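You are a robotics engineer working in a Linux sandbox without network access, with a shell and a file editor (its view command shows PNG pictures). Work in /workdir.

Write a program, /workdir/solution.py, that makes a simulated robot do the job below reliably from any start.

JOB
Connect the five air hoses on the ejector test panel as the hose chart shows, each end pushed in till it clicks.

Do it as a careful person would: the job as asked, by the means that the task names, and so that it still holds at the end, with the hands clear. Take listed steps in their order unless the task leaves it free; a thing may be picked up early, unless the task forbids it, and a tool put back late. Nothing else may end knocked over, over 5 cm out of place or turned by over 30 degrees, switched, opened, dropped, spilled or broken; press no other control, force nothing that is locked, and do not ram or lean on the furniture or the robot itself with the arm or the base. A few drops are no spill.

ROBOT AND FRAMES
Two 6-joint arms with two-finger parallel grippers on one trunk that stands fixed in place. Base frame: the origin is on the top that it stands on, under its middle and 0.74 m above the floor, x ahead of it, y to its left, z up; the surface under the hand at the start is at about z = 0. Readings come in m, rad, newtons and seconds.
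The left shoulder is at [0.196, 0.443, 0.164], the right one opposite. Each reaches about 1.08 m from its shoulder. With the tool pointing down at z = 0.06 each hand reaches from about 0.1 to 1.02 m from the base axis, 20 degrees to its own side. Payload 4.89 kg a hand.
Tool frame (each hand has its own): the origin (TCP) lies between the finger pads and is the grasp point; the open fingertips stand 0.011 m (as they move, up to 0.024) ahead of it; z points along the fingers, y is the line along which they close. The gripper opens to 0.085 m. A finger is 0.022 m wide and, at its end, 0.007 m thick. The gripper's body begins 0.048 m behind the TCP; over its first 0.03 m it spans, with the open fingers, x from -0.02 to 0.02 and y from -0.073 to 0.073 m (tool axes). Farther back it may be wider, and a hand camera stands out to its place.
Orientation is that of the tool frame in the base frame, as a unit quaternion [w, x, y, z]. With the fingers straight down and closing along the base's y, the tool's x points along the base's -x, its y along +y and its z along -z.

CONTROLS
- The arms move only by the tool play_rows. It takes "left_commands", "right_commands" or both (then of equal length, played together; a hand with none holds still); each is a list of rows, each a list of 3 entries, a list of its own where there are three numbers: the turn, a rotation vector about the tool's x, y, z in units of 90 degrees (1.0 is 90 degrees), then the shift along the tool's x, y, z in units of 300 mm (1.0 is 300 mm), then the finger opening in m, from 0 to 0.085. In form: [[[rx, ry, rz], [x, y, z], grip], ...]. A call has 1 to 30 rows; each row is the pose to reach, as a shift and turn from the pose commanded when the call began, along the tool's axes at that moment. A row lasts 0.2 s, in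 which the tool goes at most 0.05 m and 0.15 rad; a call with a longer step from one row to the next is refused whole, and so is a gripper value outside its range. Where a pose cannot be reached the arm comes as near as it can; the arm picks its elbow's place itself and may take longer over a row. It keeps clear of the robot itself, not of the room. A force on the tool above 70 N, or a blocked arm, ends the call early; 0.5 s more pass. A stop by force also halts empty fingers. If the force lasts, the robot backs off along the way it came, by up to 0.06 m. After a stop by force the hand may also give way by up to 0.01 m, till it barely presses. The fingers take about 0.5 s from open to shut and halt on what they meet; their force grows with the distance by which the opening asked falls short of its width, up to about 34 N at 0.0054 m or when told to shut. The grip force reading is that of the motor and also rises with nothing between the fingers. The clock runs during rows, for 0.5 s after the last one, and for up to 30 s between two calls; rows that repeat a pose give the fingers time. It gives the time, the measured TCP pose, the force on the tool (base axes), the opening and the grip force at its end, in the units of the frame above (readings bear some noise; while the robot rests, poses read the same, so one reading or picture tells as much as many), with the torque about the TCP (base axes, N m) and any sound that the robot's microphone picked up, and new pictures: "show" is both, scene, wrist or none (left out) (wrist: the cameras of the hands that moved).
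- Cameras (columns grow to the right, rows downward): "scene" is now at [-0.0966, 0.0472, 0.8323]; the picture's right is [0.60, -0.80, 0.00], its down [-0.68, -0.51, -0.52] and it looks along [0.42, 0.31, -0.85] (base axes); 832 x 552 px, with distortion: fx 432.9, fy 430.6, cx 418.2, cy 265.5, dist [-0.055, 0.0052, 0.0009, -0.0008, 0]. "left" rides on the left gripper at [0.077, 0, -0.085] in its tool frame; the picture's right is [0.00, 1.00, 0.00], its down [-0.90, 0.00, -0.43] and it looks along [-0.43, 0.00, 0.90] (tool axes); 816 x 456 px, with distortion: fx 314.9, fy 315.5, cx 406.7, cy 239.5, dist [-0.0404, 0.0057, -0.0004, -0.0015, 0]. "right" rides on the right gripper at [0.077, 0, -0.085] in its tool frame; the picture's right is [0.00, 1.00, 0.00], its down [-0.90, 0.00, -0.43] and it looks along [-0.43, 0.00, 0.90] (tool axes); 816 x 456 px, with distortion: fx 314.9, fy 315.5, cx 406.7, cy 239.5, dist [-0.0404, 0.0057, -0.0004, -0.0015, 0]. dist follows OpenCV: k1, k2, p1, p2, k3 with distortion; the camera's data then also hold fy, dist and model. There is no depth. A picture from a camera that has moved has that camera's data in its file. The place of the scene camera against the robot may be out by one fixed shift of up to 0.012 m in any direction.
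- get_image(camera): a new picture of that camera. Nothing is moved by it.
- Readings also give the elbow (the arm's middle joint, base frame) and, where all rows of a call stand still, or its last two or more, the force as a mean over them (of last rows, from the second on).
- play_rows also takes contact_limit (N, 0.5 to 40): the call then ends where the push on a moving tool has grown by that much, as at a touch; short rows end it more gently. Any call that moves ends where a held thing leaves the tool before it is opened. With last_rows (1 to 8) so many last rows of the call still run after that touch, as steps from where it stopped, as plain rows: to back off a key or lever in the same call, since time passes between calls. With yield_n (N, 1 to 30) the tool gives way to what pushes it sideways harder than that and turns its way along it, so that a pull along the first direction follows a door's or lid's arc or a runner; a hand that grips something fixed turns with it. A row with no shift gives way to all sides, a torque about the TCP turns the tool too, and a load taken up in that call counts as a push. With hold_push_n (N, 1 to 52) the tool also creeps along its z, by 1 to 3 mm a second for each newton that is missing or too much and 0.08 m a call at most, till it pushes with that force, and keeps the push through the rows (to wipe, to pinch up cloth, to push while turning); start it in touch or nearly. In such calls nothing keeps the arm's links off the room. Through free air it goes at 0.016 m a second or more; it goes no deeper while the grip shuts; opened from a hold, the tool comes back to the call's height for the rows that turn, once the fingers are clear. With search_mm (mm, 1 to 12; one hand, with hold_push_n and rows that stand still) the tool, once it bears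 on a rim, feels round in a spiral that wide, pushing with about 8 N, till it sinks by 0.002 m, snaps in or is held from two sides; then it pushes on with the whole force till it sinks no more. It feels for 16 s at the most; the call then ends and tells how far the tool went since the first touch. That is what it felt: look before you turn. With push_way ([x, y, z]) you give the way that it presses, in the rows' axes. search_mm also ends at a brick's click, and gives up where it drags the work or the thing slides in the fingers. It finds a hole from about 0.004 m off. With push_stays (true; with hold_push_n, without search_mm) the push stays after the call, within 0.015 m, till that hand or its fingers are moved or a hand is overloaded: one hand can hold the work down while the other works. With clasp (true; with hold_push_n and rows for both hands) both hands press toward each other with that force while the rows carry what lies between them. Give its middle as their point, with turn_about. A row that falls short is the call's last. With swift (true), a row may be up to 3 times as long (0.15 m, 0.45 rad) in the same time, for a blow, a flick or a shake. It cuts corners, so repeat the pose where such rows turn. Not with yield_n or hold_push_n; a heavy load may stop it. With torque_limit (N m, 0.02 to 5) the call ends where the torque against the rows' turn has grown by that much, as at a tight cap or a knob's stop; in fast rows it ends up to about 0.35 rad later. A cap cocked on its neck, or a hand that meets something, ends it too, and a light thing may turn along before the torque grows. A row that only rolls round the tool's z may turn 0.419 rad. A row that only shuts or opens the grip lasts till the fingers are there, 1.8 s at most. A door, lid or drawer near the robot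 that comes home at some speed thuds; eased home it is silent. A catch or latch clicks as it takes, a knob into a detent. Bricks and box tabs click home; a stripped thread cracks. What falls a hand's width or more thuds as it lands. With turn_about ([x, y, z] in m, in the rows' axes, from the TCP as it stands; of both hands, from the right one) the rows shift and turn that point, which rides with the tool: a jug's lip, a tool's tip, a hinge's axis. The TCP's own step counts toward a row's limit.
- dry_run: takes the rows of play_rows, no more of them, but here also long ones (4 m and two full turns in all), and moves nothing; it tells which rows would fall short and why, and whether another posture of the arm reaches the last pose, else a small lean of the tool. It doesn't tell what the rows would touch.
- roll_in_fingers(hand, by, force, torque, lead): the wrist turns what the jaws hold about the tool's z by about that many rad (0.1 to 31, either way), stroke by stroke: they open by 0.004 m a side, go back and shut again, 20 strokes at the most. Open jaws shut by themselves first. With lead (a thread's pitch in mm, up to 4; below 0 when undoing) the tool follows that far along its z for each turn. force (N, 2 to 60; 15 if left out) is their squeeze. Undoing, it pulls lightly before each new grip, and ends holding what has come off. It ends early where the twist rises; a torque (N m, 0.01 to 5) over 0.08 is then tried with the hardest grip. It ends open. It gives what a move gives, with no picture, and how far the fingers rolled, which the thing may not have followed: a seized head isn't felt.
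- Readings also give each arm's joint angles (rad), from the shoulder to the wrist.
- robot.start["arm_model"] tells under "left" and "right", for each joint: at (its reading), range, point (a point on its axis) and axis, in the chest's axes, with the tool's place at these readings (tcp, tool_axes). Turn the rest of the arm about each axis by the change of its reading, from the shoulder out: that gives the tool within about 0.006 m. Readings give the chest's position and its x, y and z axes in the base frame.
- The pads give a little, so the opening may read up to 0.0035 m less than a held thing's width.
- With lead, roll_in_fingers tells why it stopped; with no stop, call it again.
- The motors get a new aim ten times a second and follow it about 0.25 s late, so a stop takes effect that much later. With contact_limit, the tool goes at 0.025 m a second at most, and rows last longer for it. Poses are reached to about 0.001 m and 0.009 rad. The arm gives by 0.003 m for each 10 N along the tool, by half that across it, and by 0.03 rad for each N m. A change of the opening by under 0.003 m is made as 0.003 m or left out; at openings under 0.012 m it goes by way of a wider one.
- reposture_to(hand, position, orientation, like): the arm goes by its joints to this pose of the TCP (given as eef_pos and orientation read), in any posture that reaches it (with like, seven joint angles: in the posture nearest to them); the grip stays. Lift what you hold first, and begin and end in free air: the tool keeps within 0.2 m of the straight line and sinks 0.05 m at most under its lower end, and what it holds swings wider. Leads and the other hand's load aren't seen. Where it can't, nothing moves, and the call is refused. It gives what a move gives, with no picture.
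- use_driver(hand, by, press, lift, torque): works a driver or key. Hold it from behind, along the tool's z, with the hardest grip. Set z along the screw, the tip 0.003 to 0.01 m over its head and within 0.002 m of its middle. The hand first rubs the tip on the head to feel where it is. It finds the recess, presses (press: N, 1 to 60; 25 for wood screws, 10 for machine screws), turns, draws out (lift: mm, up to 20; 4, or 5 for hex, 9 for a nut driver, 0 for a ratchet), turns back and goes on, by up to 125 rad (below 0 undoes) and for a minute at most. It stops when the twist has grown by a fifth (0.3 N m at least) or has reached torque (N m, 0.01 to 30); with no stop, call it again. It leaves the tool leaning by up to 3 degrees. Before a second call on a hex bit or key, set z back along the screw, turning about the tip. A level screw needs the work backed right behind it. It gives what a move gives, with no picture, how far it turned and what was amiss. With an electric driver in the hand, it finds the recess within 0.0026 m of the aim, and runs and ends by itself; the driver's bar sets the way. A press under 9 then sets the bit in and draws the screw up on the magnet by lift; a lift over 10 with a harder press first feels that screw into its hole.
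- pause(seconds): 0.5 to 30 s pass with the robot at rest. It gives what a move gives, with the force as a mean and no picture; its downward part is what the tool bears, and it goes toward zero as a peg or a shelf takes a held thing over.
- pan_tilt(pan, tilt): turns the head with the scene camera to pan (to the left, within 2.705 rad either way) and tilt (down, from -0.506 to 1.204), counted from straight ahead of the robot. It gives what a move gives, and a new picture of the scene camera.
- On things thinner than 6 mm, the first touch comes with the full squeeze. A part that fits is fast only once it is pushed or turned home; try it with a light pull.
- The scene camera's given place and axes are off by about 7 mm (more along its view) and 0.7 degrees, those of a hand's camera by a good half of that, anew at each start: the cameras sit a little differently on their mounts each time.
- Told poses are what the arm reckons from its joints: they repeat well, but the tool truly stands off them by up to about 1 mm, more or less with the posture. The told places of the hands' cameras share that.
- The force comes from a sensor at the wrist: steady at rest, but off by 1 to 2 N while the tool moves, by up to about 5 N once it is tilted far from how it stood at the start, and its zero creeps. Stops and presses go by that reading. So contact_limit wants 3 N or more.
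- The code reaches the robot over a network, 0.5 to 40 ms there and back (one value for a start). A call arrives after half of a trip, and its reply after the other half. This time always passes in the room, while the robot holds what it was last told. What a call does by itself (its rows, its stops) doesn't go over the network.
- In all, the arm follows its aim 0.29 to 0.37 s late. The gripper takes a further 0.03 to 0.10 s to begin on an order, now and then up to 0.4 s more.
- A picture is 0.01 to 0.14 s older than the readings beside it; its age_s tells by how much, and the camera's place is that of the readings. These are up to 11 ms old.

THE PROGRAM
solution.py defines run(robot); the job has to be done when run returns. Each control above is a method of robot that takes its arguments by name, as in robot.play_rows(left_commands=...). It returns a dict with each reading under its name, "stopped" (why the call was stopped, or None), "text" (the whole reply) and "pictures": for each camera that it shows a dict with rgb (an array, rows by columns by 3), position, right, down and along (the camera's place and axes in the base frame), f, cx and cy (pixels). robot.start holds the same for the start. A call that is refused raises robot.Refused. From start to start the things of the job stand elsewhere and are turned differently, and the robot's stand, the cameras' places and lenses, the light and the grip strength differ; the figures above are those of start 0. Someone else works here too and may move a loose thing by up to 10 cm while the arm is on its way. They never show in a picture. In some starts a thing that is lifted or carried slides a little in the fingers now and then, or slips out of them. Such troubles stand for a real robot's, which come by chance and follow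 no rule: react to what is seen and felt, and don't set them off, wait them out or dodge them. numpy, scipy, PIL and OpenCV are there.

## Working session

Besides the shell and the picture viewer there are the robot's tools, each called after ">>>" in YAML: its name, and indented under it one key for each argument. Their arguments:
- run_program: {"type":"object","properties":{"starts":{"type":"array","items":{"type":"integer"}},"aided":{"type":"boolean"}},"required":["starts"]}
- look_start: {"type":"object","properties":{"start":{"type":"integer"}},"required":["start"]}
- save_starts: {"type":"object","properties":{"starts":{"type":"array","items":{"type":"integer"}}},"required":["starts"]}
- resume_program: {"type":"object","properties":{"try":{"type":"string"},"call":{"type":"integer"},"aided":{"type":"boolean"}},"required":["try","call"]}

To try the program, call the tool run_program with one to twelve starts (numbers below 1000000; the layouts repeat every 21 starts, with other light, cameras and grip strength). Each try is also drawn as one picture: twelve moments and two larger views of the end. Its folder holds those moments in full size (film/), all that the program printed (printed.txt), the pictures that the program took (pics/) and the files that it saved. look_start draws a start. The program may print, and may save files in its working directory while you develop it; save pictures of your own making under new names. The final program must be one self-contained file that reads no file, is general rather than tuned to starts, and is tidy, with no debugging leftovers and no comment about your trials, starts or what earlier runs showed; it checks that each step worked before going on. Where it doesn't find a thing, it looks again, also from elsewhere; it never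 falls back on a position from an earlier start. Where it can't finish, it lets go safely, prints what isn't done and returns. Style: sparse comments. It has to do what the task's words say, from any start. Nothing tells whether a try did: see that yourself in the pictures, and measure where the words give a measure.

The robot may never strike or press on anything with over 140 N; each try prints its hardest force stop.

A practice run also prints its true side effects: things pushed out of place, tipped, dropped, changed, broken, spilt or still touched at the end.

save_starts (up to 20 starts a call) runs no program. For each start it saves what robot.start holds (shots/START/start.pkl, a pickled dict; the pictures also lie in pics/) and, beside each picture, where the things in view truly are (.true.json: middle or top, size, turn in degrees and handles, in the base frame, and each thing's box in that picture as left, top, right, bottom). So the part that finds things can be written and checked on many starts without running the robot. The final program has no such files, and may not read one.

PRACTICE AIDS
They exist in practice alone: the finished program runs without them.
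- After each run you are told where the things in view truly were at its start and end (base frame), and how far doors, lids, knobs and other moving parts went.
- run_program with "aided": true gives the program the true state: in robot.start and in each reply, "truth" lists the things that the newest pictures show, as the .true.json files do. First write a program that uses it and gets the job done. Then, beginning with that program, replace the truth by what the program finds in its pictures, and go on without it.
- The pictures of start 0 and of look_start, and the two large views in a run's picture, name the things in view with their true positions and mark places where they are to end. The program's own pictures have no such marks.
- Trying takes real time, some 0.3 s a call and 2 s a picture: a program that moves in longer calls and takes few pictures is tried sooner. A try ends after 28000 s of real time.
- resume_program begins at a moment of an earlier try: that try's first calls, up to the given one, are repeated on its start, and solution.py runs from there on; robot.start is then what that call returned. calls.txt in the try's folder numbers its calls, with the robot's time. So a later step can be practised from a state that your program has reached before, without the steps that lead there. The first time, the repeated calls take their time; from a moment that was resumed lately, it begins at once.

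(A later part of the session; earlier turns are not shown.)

```bash
cd /workdir; cat src/f_job.py
```

```text
# ---------------------------------------------------------------- measuring what is held

FLOPS = np.radians(np.arange(-140, 141, 2))


def sight_port(views, guess):
    """Where the pictures put a port's mouth."""
    A, b = np.eye(3), guess.copy()
    for view in views:
        pixel = find_bore(view, guess, 0.003)
        if pixel is not None:
            ray = view.rays(pixel)[0]
            weight = 12 * (np.eye(3) - np.outer(ray, ray))
            A, b = A + weight, b + weight @ view.eye
    return np.linalg.solve(A, b)


def sight_hold(view, hold, colour):
    """The hold, corrected if the sleeve's edges show that it has slid in the fingers."""
    (p, R), axis, sideways = view.pose, held_axis(hold), np.eye(3)[1]
    side, shifts = np.cross(sideways, axis), np.arange(-0.01, 0.01, 0.0001)
    metal = np.sqrt(view.gray + 5) if colour == "black" else (
        np.sqrt(view.rgb.min(2) + 5.0) - 0.5 * view.stain(colour) / np.sqrt(view.gray + 20))
    metal = cv2.GaussianBlur(metal, (0, 0), 0.6)
    marks = hold.centre + np.array([[FRONT - 0.0003, 0.0062], [REAR, 0.0043], [FERRULE, 0.0041]]) @ [axis, side]
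    steps = []
    for mark, half, sign in zip(marks, (0.0015, 0.0035, 0.0025), (1, -1, 1)):
        points = mark + shifts[:, None, None] * axis + np.outer(np.linspace(-half, half, 9), sideways)
        steps.append(np.maximum(sign * np.gradient(sample(metal, view.project(p + points @ R.T), 0.0).mean(1)), 0))
    match = ndimage.maximum_filter1d(steps, 15).prod(0)
    if match.max() < 0.005:
        return hold
    steps = np.array(steps) * (np.abs(shifts - shifts[match > 0.98 * match.max()].mean()) < 0.0013)
    weights = np.maximum(steps - 0.6 * steps.max(1, keepdims=True), 0) + 1e-12
    slid = weights @ shifts / weights.sum(1)
    normals = np.cross(sideways, marks + np.outer(slid, axis) - R.T @ (view.eye - p))[::2]
    along, aside = np.linalg.solve(normals @ np.c_[axis, side], normals @ axis * slid[::2]) - 0.0005
    log('   sight', 1000 * along, 1000 * aside, 1000 * (slid[1] - slid[2]), match.max())  #dev
    if not 0.0001 < slid[1] - slid[2] < 0.0011:
        return hold
    return hold._replace(centre=hold.centre + along * (abs(along) > 0.0012) * axis
                         + aside * (abs(aside) > 0.0023) * side)


def flop_scores(view, end):
    """For each of FLOPS, how much the far end of the held hose seems to hang that way."""
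    R, covered = view.pose[1], cv2.dilate(view.hand.astype(np.float32), np.ones((13, 13)))
    out, reach, drop = np.meshgrid(azimuth(-R[:, 0]) + FLOPS, np.arange(0.14, 0.181, 0.01),
                                   np.arange(0.02, 0.091, 0.005), indexing="ij")
    centres = end.centre + reach[..., None] * heading(out) - drop[..., None] * UP
    axis = 0.45 * heading(out) - 0.893 * UP
    frame = np.stack([axis, unit(np.cross(axis, centres - view.eye))], -2)

    def share(along, aside):
        points = centres[..., None, :] + np.array(list(itertools.product(along, aside))) @ frame
        hidden = (np.abs(unit(points - view.eye) @ R[:, 1]) < 0.11) | (sample(covered, view.project(points)) > 0)
        shown = np.where(hidden, np.nan, view.shows(end.colour, points))
        return np.nansum(shown, -1) / np.maximum(np.isfinite(shown).sum(-1), 1), np.isfinite(shown).mean(-1)

    body, seen = share(np.linspace(-0.014, 0.005, 5), [-0.004, 0, 0.004])
    flanks = [share(np.linspace(-0.025, 0.005, 5), [aside])[0] for aside in (-0.013, 0.013)]
    tail = np.max([share([-0.032, -0.04, -0.048], [aside])[0] for aside in (-0.004, 0, 0.004)], 0)
    score = np.maximum(body + 0.3 * tail - np.maximum(*flanks) - 0.5 * share([0.016, 0.022], [-0.006, 0.006])[0],
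                       0.5 * body)
    score = (np.where(seen > 0.45, score, 0.7 - 0.06 * FLOPS[:, None, None] ** 2)
             - 0.08 * ((drop - 0.051) / 0.025) ** 2 - 0.08 * ((reach - 0.167) / 0.02) ** 2)
    # The near part of the hose already bends toward the same side.
    gap = np.linspace(-0.006, 0.006, 25)
    profile = sample(view.stain(end.colour), view.project(end.centre - 0.047 * end.axis + np.outer(gap, R[:, 1])))
    bend = 210 * gap[ndimage.uniform_filter1d(profile, 7, mode="nearest").argmax()]
    # Far to the side only the middle of the hose is in the picture.
    root = End(end.colour, 0.069 * UP, -UP)
    middle = end.centre + turned_about(hanging_hose(root, 0)[25:48] - root.centre, out[:, 0, 0])
    off = sample(ndimage.distance_transform_edt(~view.mask(end.colour)), view.project(middle))
    met = (off * view.depth(middle) / view.f < 0.012) & np.isfinite(view.shows(end.colour, middle))
    far = np.clip(4 * (np.abs(FLOPS) - 1.5), 0, 1) * (bend * np.sign(FLOPS) > 0.4) * np.minimum(met.sum(1) / 6, 1)
    return score.max((1, 2)) + 0.35 * far - np.clip(0.5 * np.abs(np.clip(FLOPS, -1.3, 1.3) - bend) - 0.2, 0, 0.4)


# ---------------------------------------------------------------- the job

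LOOKOUTS = ((0.3, 0.41, 0.36), (0.3, 0.3, 0.4), (0.26, 0.5, 0.4))
CALIBRATION = (((-0.02, 0.17, 0.28), (-0.02, 0.06, 0), (0.7, -0.7, 0)), ((0.09, 0, 0.24), (-0.05, 0, 0.05), (0, -1, 0)),
               ((-0.04, 0, 0.22), (-0.04, 0, 0), (1, 0.3, 0)), ((-0.02, -0.17, 0.28), (-0.02, -0.06, 0), (0.3, 1, 0)))
CHART_EYES, CHART_MIDDLE = ((0.03, -0.04, 0.36), (0.02, -0.1, 0.39), (0.05, 0.08, 0.38)), (0.26, 0, 0.12)
LEFT_REST, RIGHT_REST = np.array([0.3, 0.0, 1.5, 1.5, np.pi / 2, 0.0]), np.array([0.5, -0.3, 0.32])
HIGH, CARRY = 0.21, 0.33
TURNING_PLACE, LAYING_PLACE = (0.1, -0.08, CARRY), (-0.13, -0.31, 0.014)
PECKS = sorted(itertools.product(np.arange(-3, 4) * 0.0022, np.arange(-1, 2) * 0.0018),
               key=lambda at: np.hypot(at[0] + 0.0008, 2.2 * at[1]))[:15]
SETBACKS_PER_HOSE, MOST_STEPS = 8, 70


class Setback(Exception):
    pass


def spread(x0, x1, y0, y1, z=0.01):
    return np.array([(x, y, z) for x in np.linspace(x0, x1, 5) for y in np.linspace(y0, y1, 4)])


def spots_on(end):
    return end.centre + np.outer([TIP, FRONT, MIDDLE, REAR, FERRULE - 0.01], end.axis)


def clutter(lying, end):
    """The points of hoses on the table, but for those of this end."""
    return lying[to_segment(lying, *(end.centre + np.outer([TIP, -0.05], end.axis))) > 0.0095]


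class Job:
    def __init__(self, robot):
        self.robot = robot
        self.arm = Arm(robot, Room(np.array(LOOKOUTS[0]) * [1, 1, 0] + [0.07, 0, 0]))
        self.hoses, self.latched = [], set()
        self.standoff, self.unloaded, self.hold, self.dropped = None, None, None, False
        self.shunned, self.tried = collections.defaultdict(list), collections.defaultdict(list)
        self.setbacks, self.snags = collections.Counter(), collections.Counter()

    @property
    def room(self):
        return self.arm.room

    def tour(self, poses, floor):
        return [self.arm.look() for p, R in poses if self.arm.travel(p, R, floor, hold=2)]

    def survey(self, points, distance=0.33, count=3):
        self.rise(HIGH)
        return self.tour(viewpoints(self.room, points, distance, count, self.arm.joints, HIGH, 0.7), HIGH)

    def rise(self, height, **options):
        """Goes up along the freest straight line."""
        p, R = self.arm.aim
        if p[2] > height - 0.005:
            return True
        slants = np.vstack([0 * UP, circle(0.25, 8), circle(0.6, 8)])
        points = p + (UP + slants)[:, None] * np.linspace(0, height - p[2], 25)[:, None]
        q = inverse(points, np.broadcast_to(R, points.shape[:2] + (3, 3)))
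        spare = self.room.clearance(q, self.arm.width)
        free = np.logical_and.accumulate(spare >= np.clip(spare[:, :1], -0.02, 0) - 0.001, 1).sum(1)
        brush = self.room.brushing(q, self.arm.width).mean(1)
        k = (free / 25 - 60 * brush - 0.15 * norm(slants)).argmax()
        log('   rise', k, free[k], brush[k])  #dev
        return self.arm.move(points[k, free[k] - 1] if free[k] else points[0, 6], step=0.02, **options)

    def park_right_arm(self):
        start = self.robot.start
        w, x, y, z = start["right_orientation"]
        shift = Rotation.from_quat([x, y, z, w]).inv().apply(RIGHT_REST - start["right_eef_pos"])
        self.robot.play_rows(right_commands=[[[0, 0, 0], (shift * t / 0.3).tolist(), 0.085]
                                             for t in np.linspace(0, 1, int(norm(shift) / 0.04) + 2)[1:]])

    def locate_panel(self):
        for eye in np.array(LOOKOUTS):
            views = self.tour([camera_pose(eye, eye * [1, 1, 0], [1, 0, 0])], 0.2)
            room = find_panel(views[0]) if views else None
            if room:
                self.arm.room = room
                views += self.tour([camera_pose(room.place(eye), room.place(at), away)
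                                    for eye, at, away in CALIBRATION], 0.15)
                fitted = calibrate(views, room)
                if fitted:
                    self.arm.mount, self.arm.room = fitted
                    log('ROOM', self.arm.mount, self.room.origin, self.room.yaw)  #dev
                    return
        raise Setback("the panel was not found")

    def study_chart(self):
        room = self.room
        for eye in CHART_EYES:
            for view in self.tour([camera_pose(room.place(eye), room.place(CHART_MIDDLE), [1, 0, 0.5], 0.15)], 0.2):
                self.hoses = read_chart(view, room) or []
            if self.hoses:
                log('CHART', self.hoses)  #dev
                return
        raise Setback("the chart could not be read")

    def loose_ends(self, views, colour):
        plugs = [plugged_end(self.room, port, colour).centre for port in self.room.plugged]
        ends = [self.settled(end) for end in find_ends(views, colour, self.room)
                if all(norm(end.centre - plug) > 0.012 for plug in plugs) and self.room.to_hoses(end.centre) > 0.008]
        for end in ends: log('  found', end.centre, end.axis, versus(end))  #dev
        return ends

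    def settled(self, end):
        """Puts an end that seems to lie on the table exactly on it, and none below it."""
        table, slope = self.room.origin[2], end.axis[2]
        if abs(end.centre[2] - table - SLEEVE_R) < 0.0018 and abs(slope) < 0.05:
            return End(end.colour, np.r_[end.centre[:2], table + SLEEVE_R], unit(end.axis * [1, 1, 0]))
        lowest = min(along * slope - radius * norm(end.axis[:2])
                     for along, radius in ((TIP - 0.0008, 0.002), (FRONT, SLEEVE_R), (CHAMFER, SLEEVE_R)))
        return end._replace(centre=np.r_[end.centre[:2], max(end.centre[2], table - lowest)])

    def refine(self, end, grip=None):
        """Measures an end from close by, in postures like that of the grip."""
        near = inverse(grip.p, grip.R) if grip else self.arm.joints
        views = []
        for p, R in viewpoints(self.room, spots_on(end), 0.19, 4, near, end.centre[2] + 0.05, 0.4, end.axis):
            views += self.tour([(p, R)], min(p[2], HIGH))
            if len(views) < 2:
                continue
            for guess in itertools.chain([end], (other for other in find_ends(views, end.colour, self.room)
                                                 if norm(other.centre - end.centre) < 0.015)):
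                fitted, shares = fit_end(views, fit_end(views, guess)[0])
                log('  refine', fitted.centre, fitted.axis, shares, versus(fitted))  #dev
                if sorted(shares)[-2] > 0.9 - 0.1 * len(views):
                    return self.settled(fitted), [view for view, share in zip(views, shares) if share > 0.5]
        raise Setback(f"the {end.colour} end is not where it was seen")

    def confirm(self, end, views):
        """A last look at an end, which may have crept or been moved."""
        view = self.arm.look()
        fitted, shares = fit_end(views + [view], end)
        log('  standoff', fitted.centre, fitted.axis, shares, versus(fitted))  #dev
        if shares[-1] < 0.5:
            alone, (share,) = fit_end([view], fit_end([view], end)[0])
            log('  standoff alone', alone.centre, alone.axis, share, versus(alone))  #dev
            if share > max(0.6, shares[-1] + 0.2):
                shift = alone.centre - end.centre + MIDDLE * (alone.axis - end.axis)
                ray = unit(end.centre - view.eye)
                fitted, shares = end._replace(centre=end.centre + shift - ray * (shift @ ray)), [share]
        if shares[-1] < 0.3 or norm(fitted.centre - end.centre) > 0.006 or fitted.axis @ end.axis < 0.98:
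            raise Setback(f"the {end.colour} end has moved")
        return self.settled(fitted)

    def take(self, end, grip, views):
        arm = self.arm
        log('  grip', grip.cost, grip.p, 'lean', grip.hold.lean, 'depth', grip.depth, 'skew', grip.skew, 'roll', grip.roll, 'back', grip.back)  #dev
        above = grip.p + STANDOFF * grip.back
        if not arm.travel(above, grip.R, min(above[2], 0.1), grip=grip.opening, hold=2):
            raise Setback(f"no way leads to the {end.colour} end")
        end = self.confirm(end, views)
        p, R, _ = grip_pose(end, grip.roll, grip.hold.lean, grip.depth, grip.skew)
        self.standoff, self.unloaded = arm.aim, arm.force
        arm.move(p + 0.6 * STANDOFF * grip.back, R, step=0.01)
        if arm.move(p, R, step=0.004, hold=2, contact_limit=5):
            arm.settle(p, R)
        elif norm(arm.pose[0] - p) < max(0.003, grip.depth - 0.0045):
            arm.move(arm.pose[0] + 0.0007 * grip.back, R, hold=1)
        else:
            raise Setback(f"the fingers met something on their way to the {end.colour} end")
        p, R = arm.pose
        arm.play([], grip=0, hold=3)
        arm.trail.clear()
        log('  closed', arm.width, arm.reply['left_gripper_force'], arm.force, arm.pose[0] - p)  #dev
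        if not self.holding():
            raise Setback(f"the fingers did not close on the {end.colour} sleeve")
        axis = R.T @ end.axis
        hold = Hold(None, np.arctan2(axis[0], axis[2]))
        middle = R.T @ (end.centre + MIDDLE * end.axis - p) * [1, 0, 1]
        self.hold = hold._replace(centre=middle - MIDDLE * held_axis(hold))
        log('  hold', self.hold)  #dev
        arm.look(); log('   held', versus(self.held(end.colour)))  #dev

    def held(self, colour):
        p, R = self.arm.pose
        return End(colour, p + R @ self.hold.centre, R @ held_axis(self.hold))

    def holding(self):
        return 0.0113 < self.arm.width < 0.0142

    def check_grip(self):
        if not self.holding():
            self.dropped = True
            raise Setback("the end slipped out of the fingers")

    def first_end(self, hoses):
        """Picks up a loose hose and plugs one end of it in, as one of these like hoses."""
        arm, room, colour = self.arm, self.room, hoses[0].colour
        side = 1 if sum(PORTS[port][1] for port in hoses[0].ports) > 0 else -1
        regions = [spread(-0.24, 0.24, 0.16 * side, 0.38 * side), spread(-0.24, 0.24, -0.16 * side, -0.38 * side)]
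        regions.insert(0 if self.dropped else 2, spread(-0.24, 0.16, -0.18, 0.18))

        def ways(end):
            return grips(room, end, [clutter(lying, end), *room.hoses.values()], LEANS + CROSS_LEANS)
< truncated lines 278-365 >
...   if way is None:
            q = inverse(*upright(self.hold, tip, AZIMUTHS))
            free = self.room.clearance(q, 0.014) > 0.005
            way = AZIMUTHS[np.where(free, np.abs(q - arm.joints) @ JOINT_WEIGHTS, np.inf).argmin()]
        arrived = arm.travel(*upright(self.hold, tip, way), CARRY - 0.04, speed=0.7, hold=4)
        self.check_grip()
        return way if arrived else None

    def sight_flop(self, colour, way):
        """How far from straight ahead the held hose hangs; a turn of the hand tells it from the background."""
        arm, belief, home = self.arm, 0 * FLOPS, self.arm.aim
        tip = self.held(colour).centre - TIP * UP
        for pose in (upright(self.hold, tip, way + 0.3), upright(self.hold, tip, way - 0.3)):
            if self.room.clearance(inverse(*pose), 0.014) > 0.003:
                arm.move(*pose, turn=0.06, hold=4)
                scores = flop_scores(arm.look(), self.held(colour))
                belief = (scores - ((FLOPS[:, None] - FLOPS) / 0.5) ** 2).max(1)
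                arm.move(*home, turn=0.06, hold=4)
                break
        belief = belief + flop_scores(arm.look(), self.held(colour))
        log('   held', versus(self.held(colour)), true_flop(self, colour, way), 'belief', belief.max())  #dev
        return FLOPS[belief.argmax()]

    def present(self, colour, landings, bearable):
        """Holds a first end over the port, and in the way, from which its hose falls best."""
        spot, choice = self.room.place(TURNING_PLACE), None
        way = self.carry_high(spot)
        for tries_left in (3, 2, 1, 0):
            if way is None:
                break
            flop = self.sight_flop(colour, way)
            costs = first_costs(self.room, colour, landings, self.hold, flop)
            best = min(costs, key=costs.get, default=None)
            log('  flop', np.degrees(flop), 'now', choice, costs.get(choice), 'best', best, costs.get(best))  #dev
            if best is None or (choice and costs[best] > bearable):
                break
            if choice in costs and costs[choice] < (costs[best] + 0.6 if tries_left else bearable):
                return choice[0], way, way + np.pi + flop
            if choice:
                self.carry_high(spot)
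            choice = best
            self.carry_high(spot, AZIMUTHS[choice[1]])
            way = self.carry_high(self.room.port(choice[0]) * [1, 1, 0] + (CARRY - 0.04) * UP, AZIMUTHS[choice[1]])
        raise Setback(f"held by this end, the {colour} hose would fall out of reach")

    def follow_hose(self, hose, port):
        """Looks at the hose in a port from more and more sides; gives its other end and the views."""
        root = plugged_end(self.room, port, hose.colour)
        ring = root.centre * [1, 1, 0] + circle(0.17, 12) + 0.03 * UP
        views, expected = [], self.room.hoses[hose]
        for points, distance in ((np.vstack([expected[::6], expected[-1] + circle(0.04, 6) - 0.03 * UP]), 0.3),
                                 (ring, 0.4), (ring[:7], 0.33), (ring[6:], 0.33)):
            views = views[-3:] + self.survey(points, distance)
            if len(views) < 3:
                continue
            points, end, share = trace(views, root, self.room)
            log('  traced', share, end.centre, end.axis, versus(end))  #dev
            if share > 0.9 and (judge(views, end) > 0.3).sum() >= 2:
                self.room.hoses[hose] = points
                fitted, shares = fit_end(views, fit_end(views, end)[0])
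                log('  fitted', shares, versus(fitted))  #dev
                return fitted if sorted(shares)[-2] > 0.65 else end, views
        raise Setback(f"the hose in {port} could not be followed to its other end")

    def second_end(self, hose, first):
        """Plugs in the free end of a hose that sits in first."""
        arm, room, port = self.arm, self.room, fellow(hose, first)
        room.plugged.pop(port, None)
        end, views = self.follow_hose(hose, first)
        own, lying = room.hoses[hose], lying_hoses(views, room)
        carries = {lean: Carry(room, hose, first, lean) for lean in LEANS}

        def planned(end):
            hoses = [clutter(lying, end), own[norm(own - end.centre) > 0.05], *carries[LEANS[0]].hoses]
            plan = plan_second(room, end, carries, hoses, self.shunned[hose])
            log('  plan second', plan and plan[0], 'out', np.degrees(azimuth(end.centre - room.port(first))), norm((end.centre - room.port(first))[:2]))  #dev
            if plan is None or plan[0] > 6 + 1.5 * self.setbacks[hose]:
                self.snags[hose] += 1
                raise Setback(f"the free end of the hose in {first} cannot be brought to {port}")
            return plan[1:]

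        def slack():
            log('      carry', arm.pose[0], arm.force - self.unloaded, norm(arm.force - self.unloaded))  #dev
            return norm(arm.force - self.unloaded) < 5 and self.holding() and "pop" not in arm.heard

        end, views = self.refine(end, planned(end)[0])
        grip, path = planned(end)
        self.shunned[hose].append(grip.roll)
        self.take(end, grip, views)
        if not arm.follow(path, 5, slack):
            self.check_grip()
            raise Setback(f"the {hose.colour} hose caught on something")
        way = azimuth(path[-1][1][:, 0])
        self.seat(hose, port, way, 0.05, seated_arch(room, hose))
        arm.room = room.with_hose(room.hoses[hose])
        end, _ = self.follow_hose(hose, port)
        log('  arc', 1000 * (end.centre - plugged_end(room, first, hose.colour).centre))  #dev

    def seat(self, hose, port, way, height, line):
        """Lowers the held end from height over a port, pushes it in and lets go; the hose then lies along line."""
        arm, colour, views = self.arm, hose.colour, []
        for above in (height, 0.018):
            arm.move(*upright(self.hold, self.room.port(port) + above * UP, way), step=0.012, hold=2)
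            self.check_grip()
            views.append(arm.look())
            log('   held', versus(self.held(colour)), true_flop(self, colour, way))  #dev
            self.hold = sight_hold(views[-1], self.hold, colour)
        mouth = sight_port(views, self.room.port(port))
        self.mouth = mouth; log('  seat', port, 'way', np.degrees(way), 'mouth-port', 1000 * (mouth - self.room.port(port)))  #dev
        p, R = upright(self.hold, mouth, way)
        arm.heard.discard("snap")
        trail = list(arm.trail)
        for ahead, aside in PECKS:
            log('    peck', ahead, aside)  #dev
            if self.push(p + ahead * heading(way) + aside * R[:, 1], R):
                break
            arm.move(np.r_[arm.pose[0][:2], max(arm.pose[0][2], p[2]) + 0.003], R, loaded=True)
            arm.trail = list(trail)
        else:
            raise Setback(f"the {colour} end did not find the bore of {port}")
        self.room.plugged[port], self.room.hoses[hose] = colour, line
        if not self.clicked():
            self.rock()
        if not self.clicked():
            self.push_by_shoulder(mouth, R)
        self.let_go(retreat(way, azimuth(line[len(line) // 2] - mouth)))
        if not self.clicked():
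            raise Setback(f"the {colour} end did not click in {port}")
        self.latched.add(port)
        print(f"the {colour} end clicked in {port}")

    def clicked(self):
        return "snap" in self.arm.heard

    def push(self, p, R):
        """Steps the held end down through the pose p, giving way sideways; False if it misses the bore."""
        arm = self.arm
        arm.move(p + 0.0025 * UP, R, step=0.006, hold=2)
        arm.settle(p + 0.0025 * UP, R)
        zero, force, touch, inside = arm.force, np.zeros(3), None, False
        while force[2] < 28 and arm.pose[0][2] > p[2] - HOME_DEPTH - 0.003 and not self.clicked():
            step = 0.001 if inside else 0.0013
            arm.play([(arm.aim[0] + 0.00017 * force * [1, 1, 0] - step * UP, R)], hold=2, loaded=True)
            force, moved = arm.force - zero, arm.pose[0] - p
            log('     push', 1000 * moved, force, arm.heard)  #dev
            self.check_grip()
            if inside or self.clicked():
                continue
            if norm(moved[:2]) > 0.0035 or (force[2] < 5 and moved[2] < (touch[0] - 0.003 if touch else -0.006)):
                return False
            if touch is None and force[2] > 2.5:
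                touch = (moved[2], force[2])
            elif touch and force[2] > max(8.5, touch[1] + 4):
                inside = touch[0] - moved[2] > 0.00012 * (force[2] - touch[1])
                if not inside:
                    return False
        return inside or self.clicked()

    def rock(self):
        """Leans the pushed end to and fro about its tip, as it may have turned in the fingers."""
        arm = self.arm
        p, R = arm.aim
        tip = p + R @ (self.hold.centre + TIP * held_axis(self.hold))
        for angle in (-0.08, 0.08, -0.16, 0.16, 0.0):
            turn = rotation(angle * R[:, 1])
            pose = (tip + turn @ (p - tip), turn @ R)
            if not self.clicked() and self.room.clearance(inverse(pose[0] + 0.008 * UP, pose[1]), 0.014) > -0.004:
                arm.move(*pose, turn=0.04, hold=2, loaded=True)
                log('     rock', angle, arm.force, arm.heard)  #dev

    def push_by_shoulder(self, mouth, R):
        """Takes the hose just behind the sleeve, which gives a firmer push than friction."""
        arm, hold = self.arm, self.hold
        p = arm.pose[0]
        edge = (FINGERTIP - hold.centre[2]) / np.cos(hold.lean) + 0.0048 * np.tan(hold.lean)
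        height = mouth[2] - 0.004 + TIP - (R @ hold.centre)[2] + edge - REAR + 0.001
        arm.play([(p, R)], hold=1, loaded=True)
        arm.play([], grip=0.022, hold=1)
        arm.move(np.r_[p[:2], height], step=0.01, hold=1)
        arm.play([], grip=0, hold=3)
        zero, force = arm.force, np.zeros(3)
        while force[2] < 34 and arm.pose[0][2] > height - 0.012 and arm.width > 0.004 and not self.clicked():
            arm.play([(arm.aim[0] - 0.0015 * UP, R)], hold=2, loaded=True)
            force = arm.force - zero
            log('     shoulder', 1000 * (arm.pose[0] - np.r_[p[:2], height]), force, arm.width, arm.heard)  #dev
        middle = arm.aim[0]
        for shift in circle(0.0025, 6):
            if force[2] > 15 and not self.clicked():
                arm.play([(middle + shift, R)], hold=2, loaded=True)
                log('     wiggle', 1000 * (arm.pose[0] - np.r_[p[:2], height]), arm.force - zero, arm.width, arm.heard)  #dev

    def let_go(self, shifts):
        arm = self.arm
        p, R = arm.pose
        arm.play([(p, R)], hold=1, loaded=True)
        arm.play([], grip=LOOSE - 0.002, hold=2)
        arm.play(chain([(p + shift, R) for shift in (0 * UP, *shifts)], 0.008, 0.1), hold=1)
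        self.standoff = None
        self.rise(HIGH)

    def recover(self):
        """Takes what the hand holds back to where it came from, and lets go."""
        arm = self.arm
        arm.aim = arm.pose
        if arm.grip == 0:
            if arm.trail and (arm.width < 0.003 or not arm.follow(arm.trail[::-1], 10)):
                self.standoff = None
            arm.play([], grip=LOOSE + 0.006, hold=3)
        if self.standoff:
            arm.follow([self.standoff], 15)
        self.standoff = None
        self.rise(HIGH)
        arm.play([], grip=LOOSE)

    def inspect(self):
        """Looks at the ends that were plugged in, and forgets those that are not home."""
        room, popped = self.room, "pop" in self.arm.heard
        self.arm.heard.clear()
        plugs = {port: plugged_end(room, port, colour) for port, colour in room.plugged.items()}
        for distance in (0.26, 0.32, 0.22) if plugs else ():
            views = self.survey(np.array([end.centre + s * UP for end in plugs.values() for s in (-0.009, 0.02)]),
                                distance, 4)
            count = len(self.latched)
            for port, end in plugs.items():
                empty = any(find_bore(view, room.port(port), 0.001) is not None for view in views)
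                fitted, shares = fit_end(views, end)
                seen = sum(share > 0.65 for share in shares) >= 2
                log('  inspect', port, empty, seen, 1000 * (fitted.centre - end.centre), np.round(shares, 2))  #dev
                if empty and not seen:
                    room.plugged.pop(port, None)
                if (empty and not seen) or (popped and seen and fitted.centre[2] > end.centre[2] + 0.0025):
                    self.latched.discard(port)
            if not popped or len(self.latched) < count:
                break
        for hose in self.hoses:
            if not set(hose.ports) & set(room.plugged):
                room.hoses.pop(hose, None)

    def undone(self):
        return [hose for hose in self.hoses if not set(hose.ports) <= self.latched]

    def work(self):
        for _ in range(MOST_STEPS):
            todo = [hose for hose in self.undone() if self.setbacks[hose] < SETBACKS_PER_HOSE]
            if not todo:
                break
            begun = [(port not in self.latched, hose, port) for hose in todo for port in hose.ports
                     if port in self.room.plugged]
            loose, hose, port = min(begun) if begun else (None, next_hoses(self.room, todo)[0], None)
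            log('STEP', hose, port, self.snags[hose])  #dev
            try:
                if not begun:
                    self.first_end(next_hoses(self.room, todo))
                elif loose or self.snags[hose] > 1:
                    self.replug(hose, port)
                else:
                    self.second_end(hose, port)
                if "pop" in self.arm.heard or not self.undone():
                    self.inspect()
            except (Setback, self.robot.Refused) as setback:
                print(setback)
                log('SETBACK', setback); DEV['setbacks'] = DEV.get('setbacks', 0) + 1  #dev
                if DEV['setbacks'] > 7: return  #dev
                self.setbacks[hose] += 1
                self.snags[hose] += 1
                self.recover()
                if "pop" in self.arm.heard or self.setbacks[hose] > 2:
                    self.inspect()

    def finish(self):
        self.recover()
        self.arm.travel(*forward(LEFT_REST), HIGH)
        for hose in self.undone():
            print(f"not done: the {hose.colour} hose from {hose.ports[0]} to {hose.ports[1]}")
        if self.hoses and not self.undone():
            print("all five hoses are connected")


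def run(robot):
    job = Job(robot)
    try:
        job.park_right_arm()
        job.locate_panel()
        job.study_chart()
        job.arm.play([], grip=LOOSE)
        job.work()
    except (Setback, robot.Refused) as setback:
        print(f"not done: {setback}")
    job.finish()
    log('DONE', len(job.latched), 'setbacks', DEV.get('setbacks', 0))  #dev
```

```bash
cd /workdir; sed -n 268,372p src/f_job.py
```

```text
    def first_end(self, hoses):
        """Picks up a loose hose and plugs one end of it in, as one of these like hoses."""
        arm, room, colour = self.arm, self.room, hoses[0].colour
        side = 1 if sum(PORTS[port][1] for port in hoses[0].ports) > 0 else -1
        regions = [spread(-0.24, 0.24, 0.16 * side, 0.38 * side), spread(-0.24, 0.24, -0.16 * side, -0.38 * side)]
        regions.insert(0 if self.dropped else 2, spread(-0.24, 0.16, -0.18, 0.18))

        def ways(end):
            return grips(room, end, [clutter(lying, end), *room.hoses.values()], LEANS + CROSS_LEANS)

        def cost(option):
            grip, end = option
            return (grip.cost + 3 * sum(norm(end.centre - place) < 0.02 for place in self.shunned[colour])
                    + 20 * self.dropped * room.to_panel(end.centre))

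        for region in regions:
            views = self.survey(room.place(region))
            lying = lying_hoses(views, room)
            options = [(found[0], end) for end in self.loose_ends(views, colour) if (found := ways(end))]
            if options:
                break
        else:
            raise Setback(f"no {colour} hose was found within reach")
        grip, end = min(options, key=cost)
        self.shunned[colour].append(end.centre)
        end, views = self.refine(end, grip)
        found = ways(end)
        if not found:
            raise Setback(f"the {colour} end is out of reach")
        self.take(end, found[0], views)
        arm.move(arm.aim[0] + 0.02 * UP, step=0.02)
        if found[0].hold.lean in LEANS:
            self.plug_first(hoses, 7 + 1.5 * self.setbacks[hoses[0]])
        else:
            self.lay_out(colour)

    def lay_out(self, colour):
        """Lays the held hose down in the open, where its ends are easy to take."""
        arm, room = self.arm, self.room
        R = tool_axes(-room.R[:, 0], UP, self.hold.lean)
        p = room.place(LAYING_PLACE) - R @ self.hold.centre
        if not (self.rise(CARRY + 0.05, contact_limit=6) and arm.travel(p + room.R @ [0.13, 0, 0.35], R, CARRY, 0.7)
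                and arm.travel(p, R, speed=0.4, hold=3)):
            raise Setback(f"the {colour} hose could not be laid out")
        self.check_grip()
        arm.play([], grip=LOOSE + 0.006, hold=3)
        self.standoff, self.dropped = None, False
        self.rise(HIGH)
        arm.play([], grip=LOOSE)

    def replug(self, hose, port):
        """Draws a first end out of its port again, by a grip from which its hose will fall better."""
        arm, cleared, own = self.arm, self.room.without(hose), self.room.hoses[hose]
        end, out = plugged_end(cleared, port, hose.colour), azimuth(own[len(own) // 3] - own[0])
        landings = self.landings(cleared, [hose])
        found = grips(self.room, end, [own[norm(own - end.centre) > 0.06], *cleared.hoses.values()])
        if not found:
            raise Setback(f"the {hose.colour} end in {port} is out of reach")

        @functools.cache
        def outlook(way):
            flop = wrap(out - way - np.pi)
            costs = first_costs(cleared, hose.colour, landings, found[0].hold, np.clip(flop, -1.3, 1.3))
            return min(costs.values(), default=20) + 5 * max(abs(flop) - 1.2, 0)

        grip = min(found, key=lambda grip: grip.cost + outlook(round(azimuth(grip.roll), 3)))
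        log('  replug', 'out', np.degrees(out), 'way', np.degrees(azimuth(grip.roll)), 'outlook', outlook(round(azimuth(grip.roll), 3)))  #dev
        self.rise(HIGH)
        end, views = self.refine(end, grip)
        self.take(end, grip, views)
        arm.room, self.dropped = cleared, True
        self.latched -= set(hose.ports)
        arm.move(arm.aim[0] + 0.02 * UP, step=0.003, loaded=True)
        arm.heard.discard("pop")
        self.plug_first([hose], np.inf)

    def plug_first(self, hoses, bearable):
        """Lifts the held hose clear and plugs the held end in."""
        room, colour = self.room, hoses[0].colour
        if not self.rise(CARRY, contact_limit=6):
            raise Setback(f"the {colour} hose caught on something")
        self.check_grip()
        port, way, out = self.present(colour, self.landings(room, hoses), bearable)
        hose = next(hose for hose in hoses if port in hose.ports)
        self.tried[port].append(out)
        self.seat(hose, port, way, 0.1, hanging_hose(plugged_end(room, port, colour), out))
        self.dropped, self.snags[hose], self.shunned[hose] = False, 0, []

    def landings(self, room, hoses):
        return {port: landing_costs(room, hose, port) + sum(
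            2.5 * np.exp(-(wrap(AZIMUTHS - out) / 0.5) ** 2) for out in self.tried[port])
            for hose in hoses for port in hose.ports}

    def carry_high(self, tip, way=None):
        """Brings the held end upright over tip; with no way given, by the least motion."""
        arm = self.arm
        if way is None:
            q = inverse(*upright(self.hold, tip, AZIMUTHS))
            free = self.room.clearance(q, 0.014) > 0.005
            way = AZIMUTHS[np.where(free, np.abs(q - arm.joints) @ JOINT_WEIGHTS, np.inf).argmin()]
        arrived = arm.travel(*upright(self.hold, tip, way), CARRY - 0.04, speed=0.7, hold=4)
        self.check_grip()
        return way if arrived else None
```

```bash
cd /workdir; cat src/e_plan.py
```

```text
# ---------------------------------------------------------------- planning

# How an end lies in the hand: its centre in the tool's frame, and its lean from the tool's z.
Hold = collections.namedtuple("Hold", "centre lean")
Grip = collections.namedtuple("Grip", "cost p R back opening hold roll depth skew")
LEANS, CROSS_LEANS, DEPTHS = (0.61, 0.785, 0.96), (1.27, 1.57, 1.85), (0.0095, 0.0076, 0.0057)
LOOSE, STANDOFF = 0.026, 0.035
AZIMUTHS = np.arange(36) * np.pi / 18 - np.pi
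JOINT_WEIGHTS = np.array([1.5, 1.5, 1.0, 1.0, 1.0, 0.6])


def tool_axes(axis, side, lean):
    """The hand leans from a sleeve's axis toward side."""
    c, s = np.cos(lean)[..., None], np.sin(lean)[..., None]
    return axes(axis * s + side * c, axis * c - side * s)


def held_axis(hold):
    return np.array([np.sin(hold.lean), 0, np.cos(hold.lean)])


def upright(hold, tip, way):
    """The tool pose that stands a held end on tip, with the hand leaning toward azimuth way."""
    side = heading(np.asarray(way, float))
    R = tool_axes(np.broadcast_to(-UP, side.shape), side, np.float64(hold.lean))
    return tip + TIP * UP - R @ hold.centre, R


def plugged_end(room, port, colour):
    return End(colour, room.port(port) + (TIP - HOME_DEPTH) * UP, -UP)


def seated_arch(room, hose):
    return arch(*(plugged_end(room, port, hose.colour) for port in hose.ports), 60)


def fellow(hose, port):
    return hose.ports[hose.ports[0] == port]


def next_hoses(room, hoses):
    """The like hoses nearest the robot; but those on the right go last if one of them would pen the shoulder in."""
    middles = {hose: np.mean([PORTS[port] for port in hose.ports], 0) for hose in hoses}
    penned = any(room.with_hose(seated_arch(room, hose)).swing_limit > -1.5 for hose in hoses)
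    ranks = {hose: (penned and y < 0, round(x, 2), hose.colour) for hose, (x, y, _) in middles.items()}
    return [hose for hose in hoses if ranks[hose] == min(ranks.values())]


def grip_pose(end, side, lean, depth, skew):
    """The tool pose whose lower pad corners reach depth past the sleeve's axis."""
    lean, skew = np.asarray(lean), np.asarray(skew)
    depth = depth + 2 * FINGER_HALF * np.minimum(np.cos(lean), 0)
    side = across(side, end.axis)
    axis = end.axis * np.cos(skew)[..., None] + np.cross(side, end.axis) * np.sin(skew)[..., None]
    R = tool_axes(axis, side, lean)
    corner = FRONT - 0.0005 - 2 * FINGER_HALF * np.sin(lean) - MIDDLE
    p = end.centre + MIDDLE * end.axis + axis * corner[..., None] - side * depth[..., None]
    p = p - R @ [-FINGER_HALF, 0, FINGERTIP]
    return p, R, ((end.centre + MIDDLE * (end.axis - axis) - p)[..., None, :] @ R)[..., 0, :]


def tightness(spare):
    return np.where(spare < 0, np.inf, np.maximum(1 - spare / 0.012, 0) ** 2)


def grips(room, end, hoses, leans=LEANS):
    """The ways to take an end, cheapest first. Those with CROSS_LEANS can carry it but not plug it in."""
    top = across(UP + [1e-3, 0, 0], end.axis)
    flat = abs(end.axis[2]) < 0.3
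    found = []
    for skew in (0.0, 0.2, -0.2, 0.4, -0.4, 0.6, -0.6) if flat else (0.0,):
        roll, lean, depth, steep = (v.ravel() for v in np.meshgrid(
            [0.0] if skew else np.arange(24) * np.pi / 12, leans, DEPTHS, [0.0, 0.7]))
        side = top * np.cos(roll)[:, None] + np.cross(end.axis, top) * np.sin(roll)[:, None]
        p, R, centre = grip_pose(end, side, lean, depth, np.full(len(roll), skew))
        back = side * np.cos(steep)[:, None] - end.axis * np.sin(steep)[:, None]
        opening = LOOSE + 0.028 * abs(np.tan(skew))
        pads = p[:, 2] + (R[:, 2] @ hand_balls(opening)[:12, :3].T).min(1) - room.origin[2]
        cost = (4 * abs(skew) + 150 * (DEPTHS[0] - depth) + 0.3 * steep
                + np.where(lean > LEANS[-1], 2.8 + np.abs(np.cos(lean)), 0.8 * (lean - LEANS[0]))
                + 900 * (1 - back[:, 2]) * np.maximum(0.009 - pads, 0))
        for away in (0, 0.45 * STANDOFF, STANDOFF):
            ok = np.isfinite(cost)
            q = inverse(p[ok] + away * back[ok], R[ok])
            cost[ok] += 0.5 * tightness(room.clearance(q, opening)) + 120 * room.brushing(q, opening, hoses)
        found += [Grip(cost[k], p[k], R[k], back[k], opening, Hold(centre[k], lean[k]), side[k], depth[k], skew)
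                  for k in np.flatnonzero(np.isfinite(cost))]
    return sorted(found, key=lambda grip: grip.cost)


def posture_cost(room, q, opening, hoses):
    return 0.5 * tightness(room.clearance(q, opening)) + 2500 * room.brushing(q, opening, hoses) ** 2


def retreat(way, toward):
    """Two shifts that take the hand off a plugged end, and out from under a hose that runs toward that azimuth."""
    beside = wrap(way - toward)
    swerve = np.sign(beside) * np.maximum(1.65 - np.abs(beside), 0)
    first = 0.014 * heading(way + np.clip(swerve, -0.25, 0.25))
    return first, first + 0.018 * heading(way + swerve) + 0.012 * np.maximum(1 - 3 * np.abs(swerve), 0)[..., None] * UP


def seat_costs(room, port, hold, hoses, toward):
    """The cost of pushing a held end into a port, for each of AZIMUTHS."""
    p, R = upright(hold, room.port(port) - HOME_DEPTH * UP, AZIMUTHS)
    return sum(weight * posture_cost(room, inverse(p + shift, R), LOOSE - 0.002, hoses) for shift, weight in (
        (0 * UP, 1.0), (0.03 * UP, 0.3), (0.06 * UP, 0.2), (retreat(AZIMUTHS, toward)[1], 0.5)))


def fence(room, root, tips, hoses):
    """How nearly a hose that arches from root to each of tips meets other hoses."""
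    spokes = root + (tips - root)[..., None, :] * np.linspace(0.15, 1, 12)[:, None]
    flat = [points[points[:, 2] > 0.05] * [1, 1, 0] for points in hoses]
    return np.maximum(1 - room.to_hoses(spokes * [1, 1, 0], flat).min(-1) / 0.025, 0)


def strain(p, R, hold, pivot):
    """How tightly the hand draws a hose that sits in the port at pivot, and winds it round a finger."""
    axis = held_axis(hold)
    run = ((pivot + 0.059 * UP - p)[..., None, :] @ R)[..., 0, :] - hold.centre - (FERRULE - 0.03) * axis
    wound = np.arctan2(np.abs(run[..., 1]), run @ np.cross(axis, [0, 1, 0])) - np.pi / 2
    wound = np.maximum(wound, 0) * np.where(run @ axis < 0, norm(np.cross(unit(run), axis)), 1)
    return 3 * wound ** 2 + 20 * (wound > 1.15) + 200 * np.maximum(norm(run) + 0.012 * wound - 0.16, 0)


class Carry:
    """A map of the ways in which the free end of a hose that sits in first can be brought over its port."""

    def __init__(self, room, hose, first, lean):
        self.room, self.pivot = room, room.port(first)
        self.hoses = [points for other, points in room.hoses.items() if other != hose]
        port, penned = fellow(hose, first), room.with_hose(seated_arch(room, hose))
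        hold = Hold(grip_pose(End("", 0 * UP, -UP), [1.0, 0, 0], lean, DEPTHS[0], 0.0)[2], lean)
        offset = (room.port(port) - self.pivot)[:2]
        out, radius, way = np.meshgrid(azimuth(offset) + AZIMUTHS, norm(offset) + [-0.03, 0, 0.025, 0.05], AZIMUTHS,
                                       indexing="ij")
        tips = self.pivot * [1, 1, 0] + radius[..., None] * heading(out) + 0.085 * UP
        poses = upright(hold, tips, way)
        q, cost = inverse(*poses), strain(*poses, hold, self.pivot)
        ok = np.isfinite(q[..., 0]) & (cost < 20)
        cost += 8 * fence(room, self.pivot, tips[:, :, :1], self.hoses) + 800 * np.maximum(0.012 - room.to_panel(tips), 0)
        cost[ok] += posture_cost(penned, q[ok], 0.014, self.hoses)
        cost[~ok] = np.inf
        # The swing round the pivot is unrolled to three quarters of a turn each way.
        steps = np.arange(-27, 28)
        nodes = np.arange(len(steps) * cost[0].size).reshape(len(steps), *cost[0].shape)
        cost, self.q = cost[(steps + 18) % 36].ravel(), q[(steps + 18) % 36].reshape(-1, 6)
        self.out = np.repeat(azimuth(offset) + steps * np.pi / 18, nodes[0].size)
        edges = []
        for step in list(itertools.product((1, 0, -1), repeat=3))[:13]:
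            a, b = (v[max(step[0], 0):, max(step[1], 0):4 + min(step[1], 0)].ravel()
                    for v in (nodes, np.roll(nodes, step, (0, 1, 2))))
            weight = norm(np.array(step)) * (0.03 + 0.08 * (cost[a] + cost[b]))
            edges.append(np.c_[a, b, weight][(weight < np.inf) & (np.abs(self.q[a] - self.q[b]).max(1) < 0.6)])
        a, b, weight = np.vstack(edges).T
        graph = coo_matrix((weight, (a.astype(int), b.astype(int))), (len(cost), len(cost)))
        seat = seat_costs(penned, port, hold, self.hoses, azimuth(-offset)) + cost[nodes[27, 1]] * 0.5
        self.goals = nodes[27, 1][seat < np.inf]
        self.costs, self.toward = dijkstra(graph, False, self.goals, True)
        self.costs += seat[seat < np.inf, None]

    def entries(self, end, grip):
        """A few good (cost, joint angles after the lift, goal, node) for a grip."""
        q, out = inverse(grip.p + 0.02 * UP, grip.R), azimuth(end.centre - self.pivot)
        nodes = np.flatnonzero((np.abs(wrap(self.out - out)) < 0.4) & np.isfinite(self.costs).any(0))
        if np.isnan(q).any() or not len(nodes):
            return []
        # A hose stays free of twist if its end turns twice as far as it swings.
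        turn = (self.q[self.goals] - q) @ [-1, 0, 0, 0, 0, 1]
        swing = self.out[self.goals, None] - self.out[nodes] + wrap(self.out[nodes] - out)
        strains = strain(*forward(np.linspace(q, self.q[nodes], 8)), grip.hold, self.pivot)
        costs = (self.costs[:, nodes] + 0.12 * (turn[:, None] - 2 * swing) ** 2
                 + 0.25 * (np.abs(self.q[nodes] - q) ** 1.5) @ JOINT_WEIGHTS
                 + strains.max(0) - np.minimum(strains[0], 2))
        return [(costs[:, k].min(), q, costs[:, k].argmin(), nodes[k]) for k in np.argsort(costs.min(0))[:18:6]]

    def lift_cost(self, q, node, hold):
        path = np.linspace(q, self.q[node], 12)
        p, R = forward(path)
        tips = p + R @ (hold.centre + TIP * held_axis(hold))
        return (posture_cost(self.room, path[1:], 0.014, self.hoses).max()
                + 300 * np.maximum(0.003 - np.minimum(self.room.to_panel(tips), tips[:, 2]), 0).max())

    def path(self, q, goal, node):
        nodes = [node]
        while nodes[-1] != self.goals[goal]:
            nodes.append(self.toward[goal, nodes[-1]])
        return list(zip(*forward(np.vstack([np.linspace(q, self.q[node], 12)[:-1], self.q[nodes]]))))


def plan_second(room, end, carries, hoses, shunned=(), tries=40):
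    """The cheapest (cost, grip, path) that brings a free end over its port, or None."""
    options, seen = [], set()
    for grip in grips(room, end, hoses):
        kind = (*np.round(grip.roll, 2), grip.hold.lean, grip.skew)
        if grip.hold.lean in carries and kind not in seen and len(seen) < tries:
            seen.add(kind)
            extra = grip.cost + 1.5 * sum(grip.roll @ roll > 0.85 for roll in shunned)
            options += [(cost + extra, grip, *rest) for cost, *rest in carries[grip.hold.lean].entries(end, grip)]
    best = (np.inf,)
    for cost, grip, q, goal, node in sorted(options, key=lambda option: option[0])[:tries]:
        if cost < best[0]:
            cost += carries[grip.hold.lean].lift_cost(q, node, grip.hold)
        if cost < best[0]:
            best = (cost, grip, carries[grip.hold.lean].path(q, goal, node))
    return best if best[0] < np.inf else None


def hanging_end(root, out):
    """Where the free end comes to rest when the other one stands upright as root."""
    way = heading(np.float64(out))
    return End(root.colour, root.centre * [1, 1, 0] + 0.174 * way + 0.018 * UP, 0.5 * way - 0.866 * UP)


def hanging_hose(root, out):
    free = hanging_end(root, out)
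    return np.vstack([arch(root, free, 60), free.centre + np.outer([REAR, MIDDLE, FRONT], free.axis)])


def landing_costs(room, hose, first):
    """For each of AZIMUTHS, the cost of going on from a hose that hangs that way out of first."""
    root, carries = plugged_end(room, first, hose.colour), {LEANS[0]: Carry(room, hose, first, LEANS[0])}
    others, costs = carries[LEANS[0]].hoses, []
    sweep = links(np.linspace([-1.7, 0, 2, 2, 1.6, 0], [0.4, 0, 2, 2, 1.6, 0], 8))
    for out in AZIMUTHS:
        free, points = hanging_end(root, out), hanging_hose(root, out)
        cost = (2 * np.clip(1 - room.to_panel(points[-12:] + 0.01 * UP).min() / 0.02, 0, 1.5)
                + 2 * np.clip(1 - room.to_walls(points).min() / 0.04, 0, 2)
                + 2 * np.clip(0.3 - to_upper_arm(points[20:], sweep).min() / 0.04, 0, 2)
                + 6 * fence(room, root.centre, free.centre, others))
        plan = plan_second(room, free, carries, others + [points[:45]], tries=5) if cost < 7 else None
        costs.append(cost + 0.7 * min(plan[0] if plan else 10, 10))
    return ndimage.gaussian_filter1d(np.array(costs), 1.2, mode="wrap")


def first_costs(room, colour, landings, hold, flop):
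    """The cost of each (port, index in AZIMUTHS) for a first end whose hose flops by flop from straight ahead."""
    costs, outs, hoses = {}, AZIMUTHS + np.pi + flop, list(room.hoses.values())
    for port, landing in landings.items():
        root = plugged_end(room, port, colour)
        cost = seat_costs(room, port, hold, hoses, outs) + np.interp(outs, AZIMUTHS, landing, period=2 * np.pi)
        hose = root.centre + turned_about(hanging_hose(root, 0)[20::6] - root.centre, outs)
        for height in (0, 0.1, 0.2):
            q = inverse(*upright(hold, room.port(port) + height * UP, AZIMUTHS))
            cost += posture_cost(room, q, 0.014, hoses) + 1.5 * np.clip(
                1 - to_upper_arm(hose + height * UP, links(np.nan_to_num(q))).min(1) / 0.04, 0, 2)
        costs.update({(port, k): cost[k] for k in np.flatnonzero(np.isfinite(cost))})
    return costs


def viewpoints(room, points, distance, count, near, floor, steepness=0.6, axis=None):
    """Tool poses near the joint angles given that see points from different sides."""
    target, outward = points.mean(0), directions(260)
    outward = outward[outward[:, 2] > steepness]
    eyes = target + distance * outward
    lines = points[:, None] + unit(eyes[:, None] - points)[:, :, None] * np.linspace(0.008, 0.16, 16)[:, None]
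    open_ = (np.minimum(room.to_panel(lines, plugs=False), room.to_walls(lines) + 0.025) > 0.002).all(-1)
    which, spin = np.divmod(np.arange(12 * len(eyes)), 12)
    p, R = camera_pose(eyes[which], target, heading(spin * np.pi / 6), above=0.22)
    seen = (points - eyes[which, None]) @ R @ rotation([0, -CAMERA_LEAN, 0])
    column, row = np.abs(seen[..., 1]) / seen[..., 2], -seen[..., 0] / seen[..., 2]
    framed = (seen[..., 2] > 0.05) & (column < 1.1) & (np.abs(row + 0.03) < 0.62) & (row < np.maximum(
        0.02, 0.7 * (column - 0.3)))
    q = inverse(p, R)
    cost = 5 * (1 - (framed & open_[which]).mean(1)) + 0.3 * np.abs(q - near) @ JOINT_WEIGHTS
    if axis is not None:
        cost += 2 * (outward[which] @ axis) ** 4 + 20 * np.maximum(
            0.008 - room.to_hoses(lines[:, :, 3:]).min((1, 2)), 0)[which]
    ok = np.flatnonzero(np.isfinite(cost) & (p[:, 2] > floor))
    ok = ok[room.clearance(q[ok], LOOSE) > 0.005]
    for opening in (0.0, LOOSE, LOOSE + 0.025):
        ok = ok[room.brushing(q[ok], opening, shoulder=False) == 0]
    cost[ok] += 300 * room.shouldering(np.linspace(near[0], q[ok, 0], 8)).max(0)
    poses = []
    while len(ok) and len(poses) < count:
        k = ok[cost[ok].argmin()]
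        poses.append((p[k], R[k]))
        apart = outward[which] @ outward[which[k]]
        cost += 0.25 * np.abs(q - q[k]) @ JOINT_WEIGHTS
        ok = ok[apart[ok] < np.cos(0.55)]
    return poses
```

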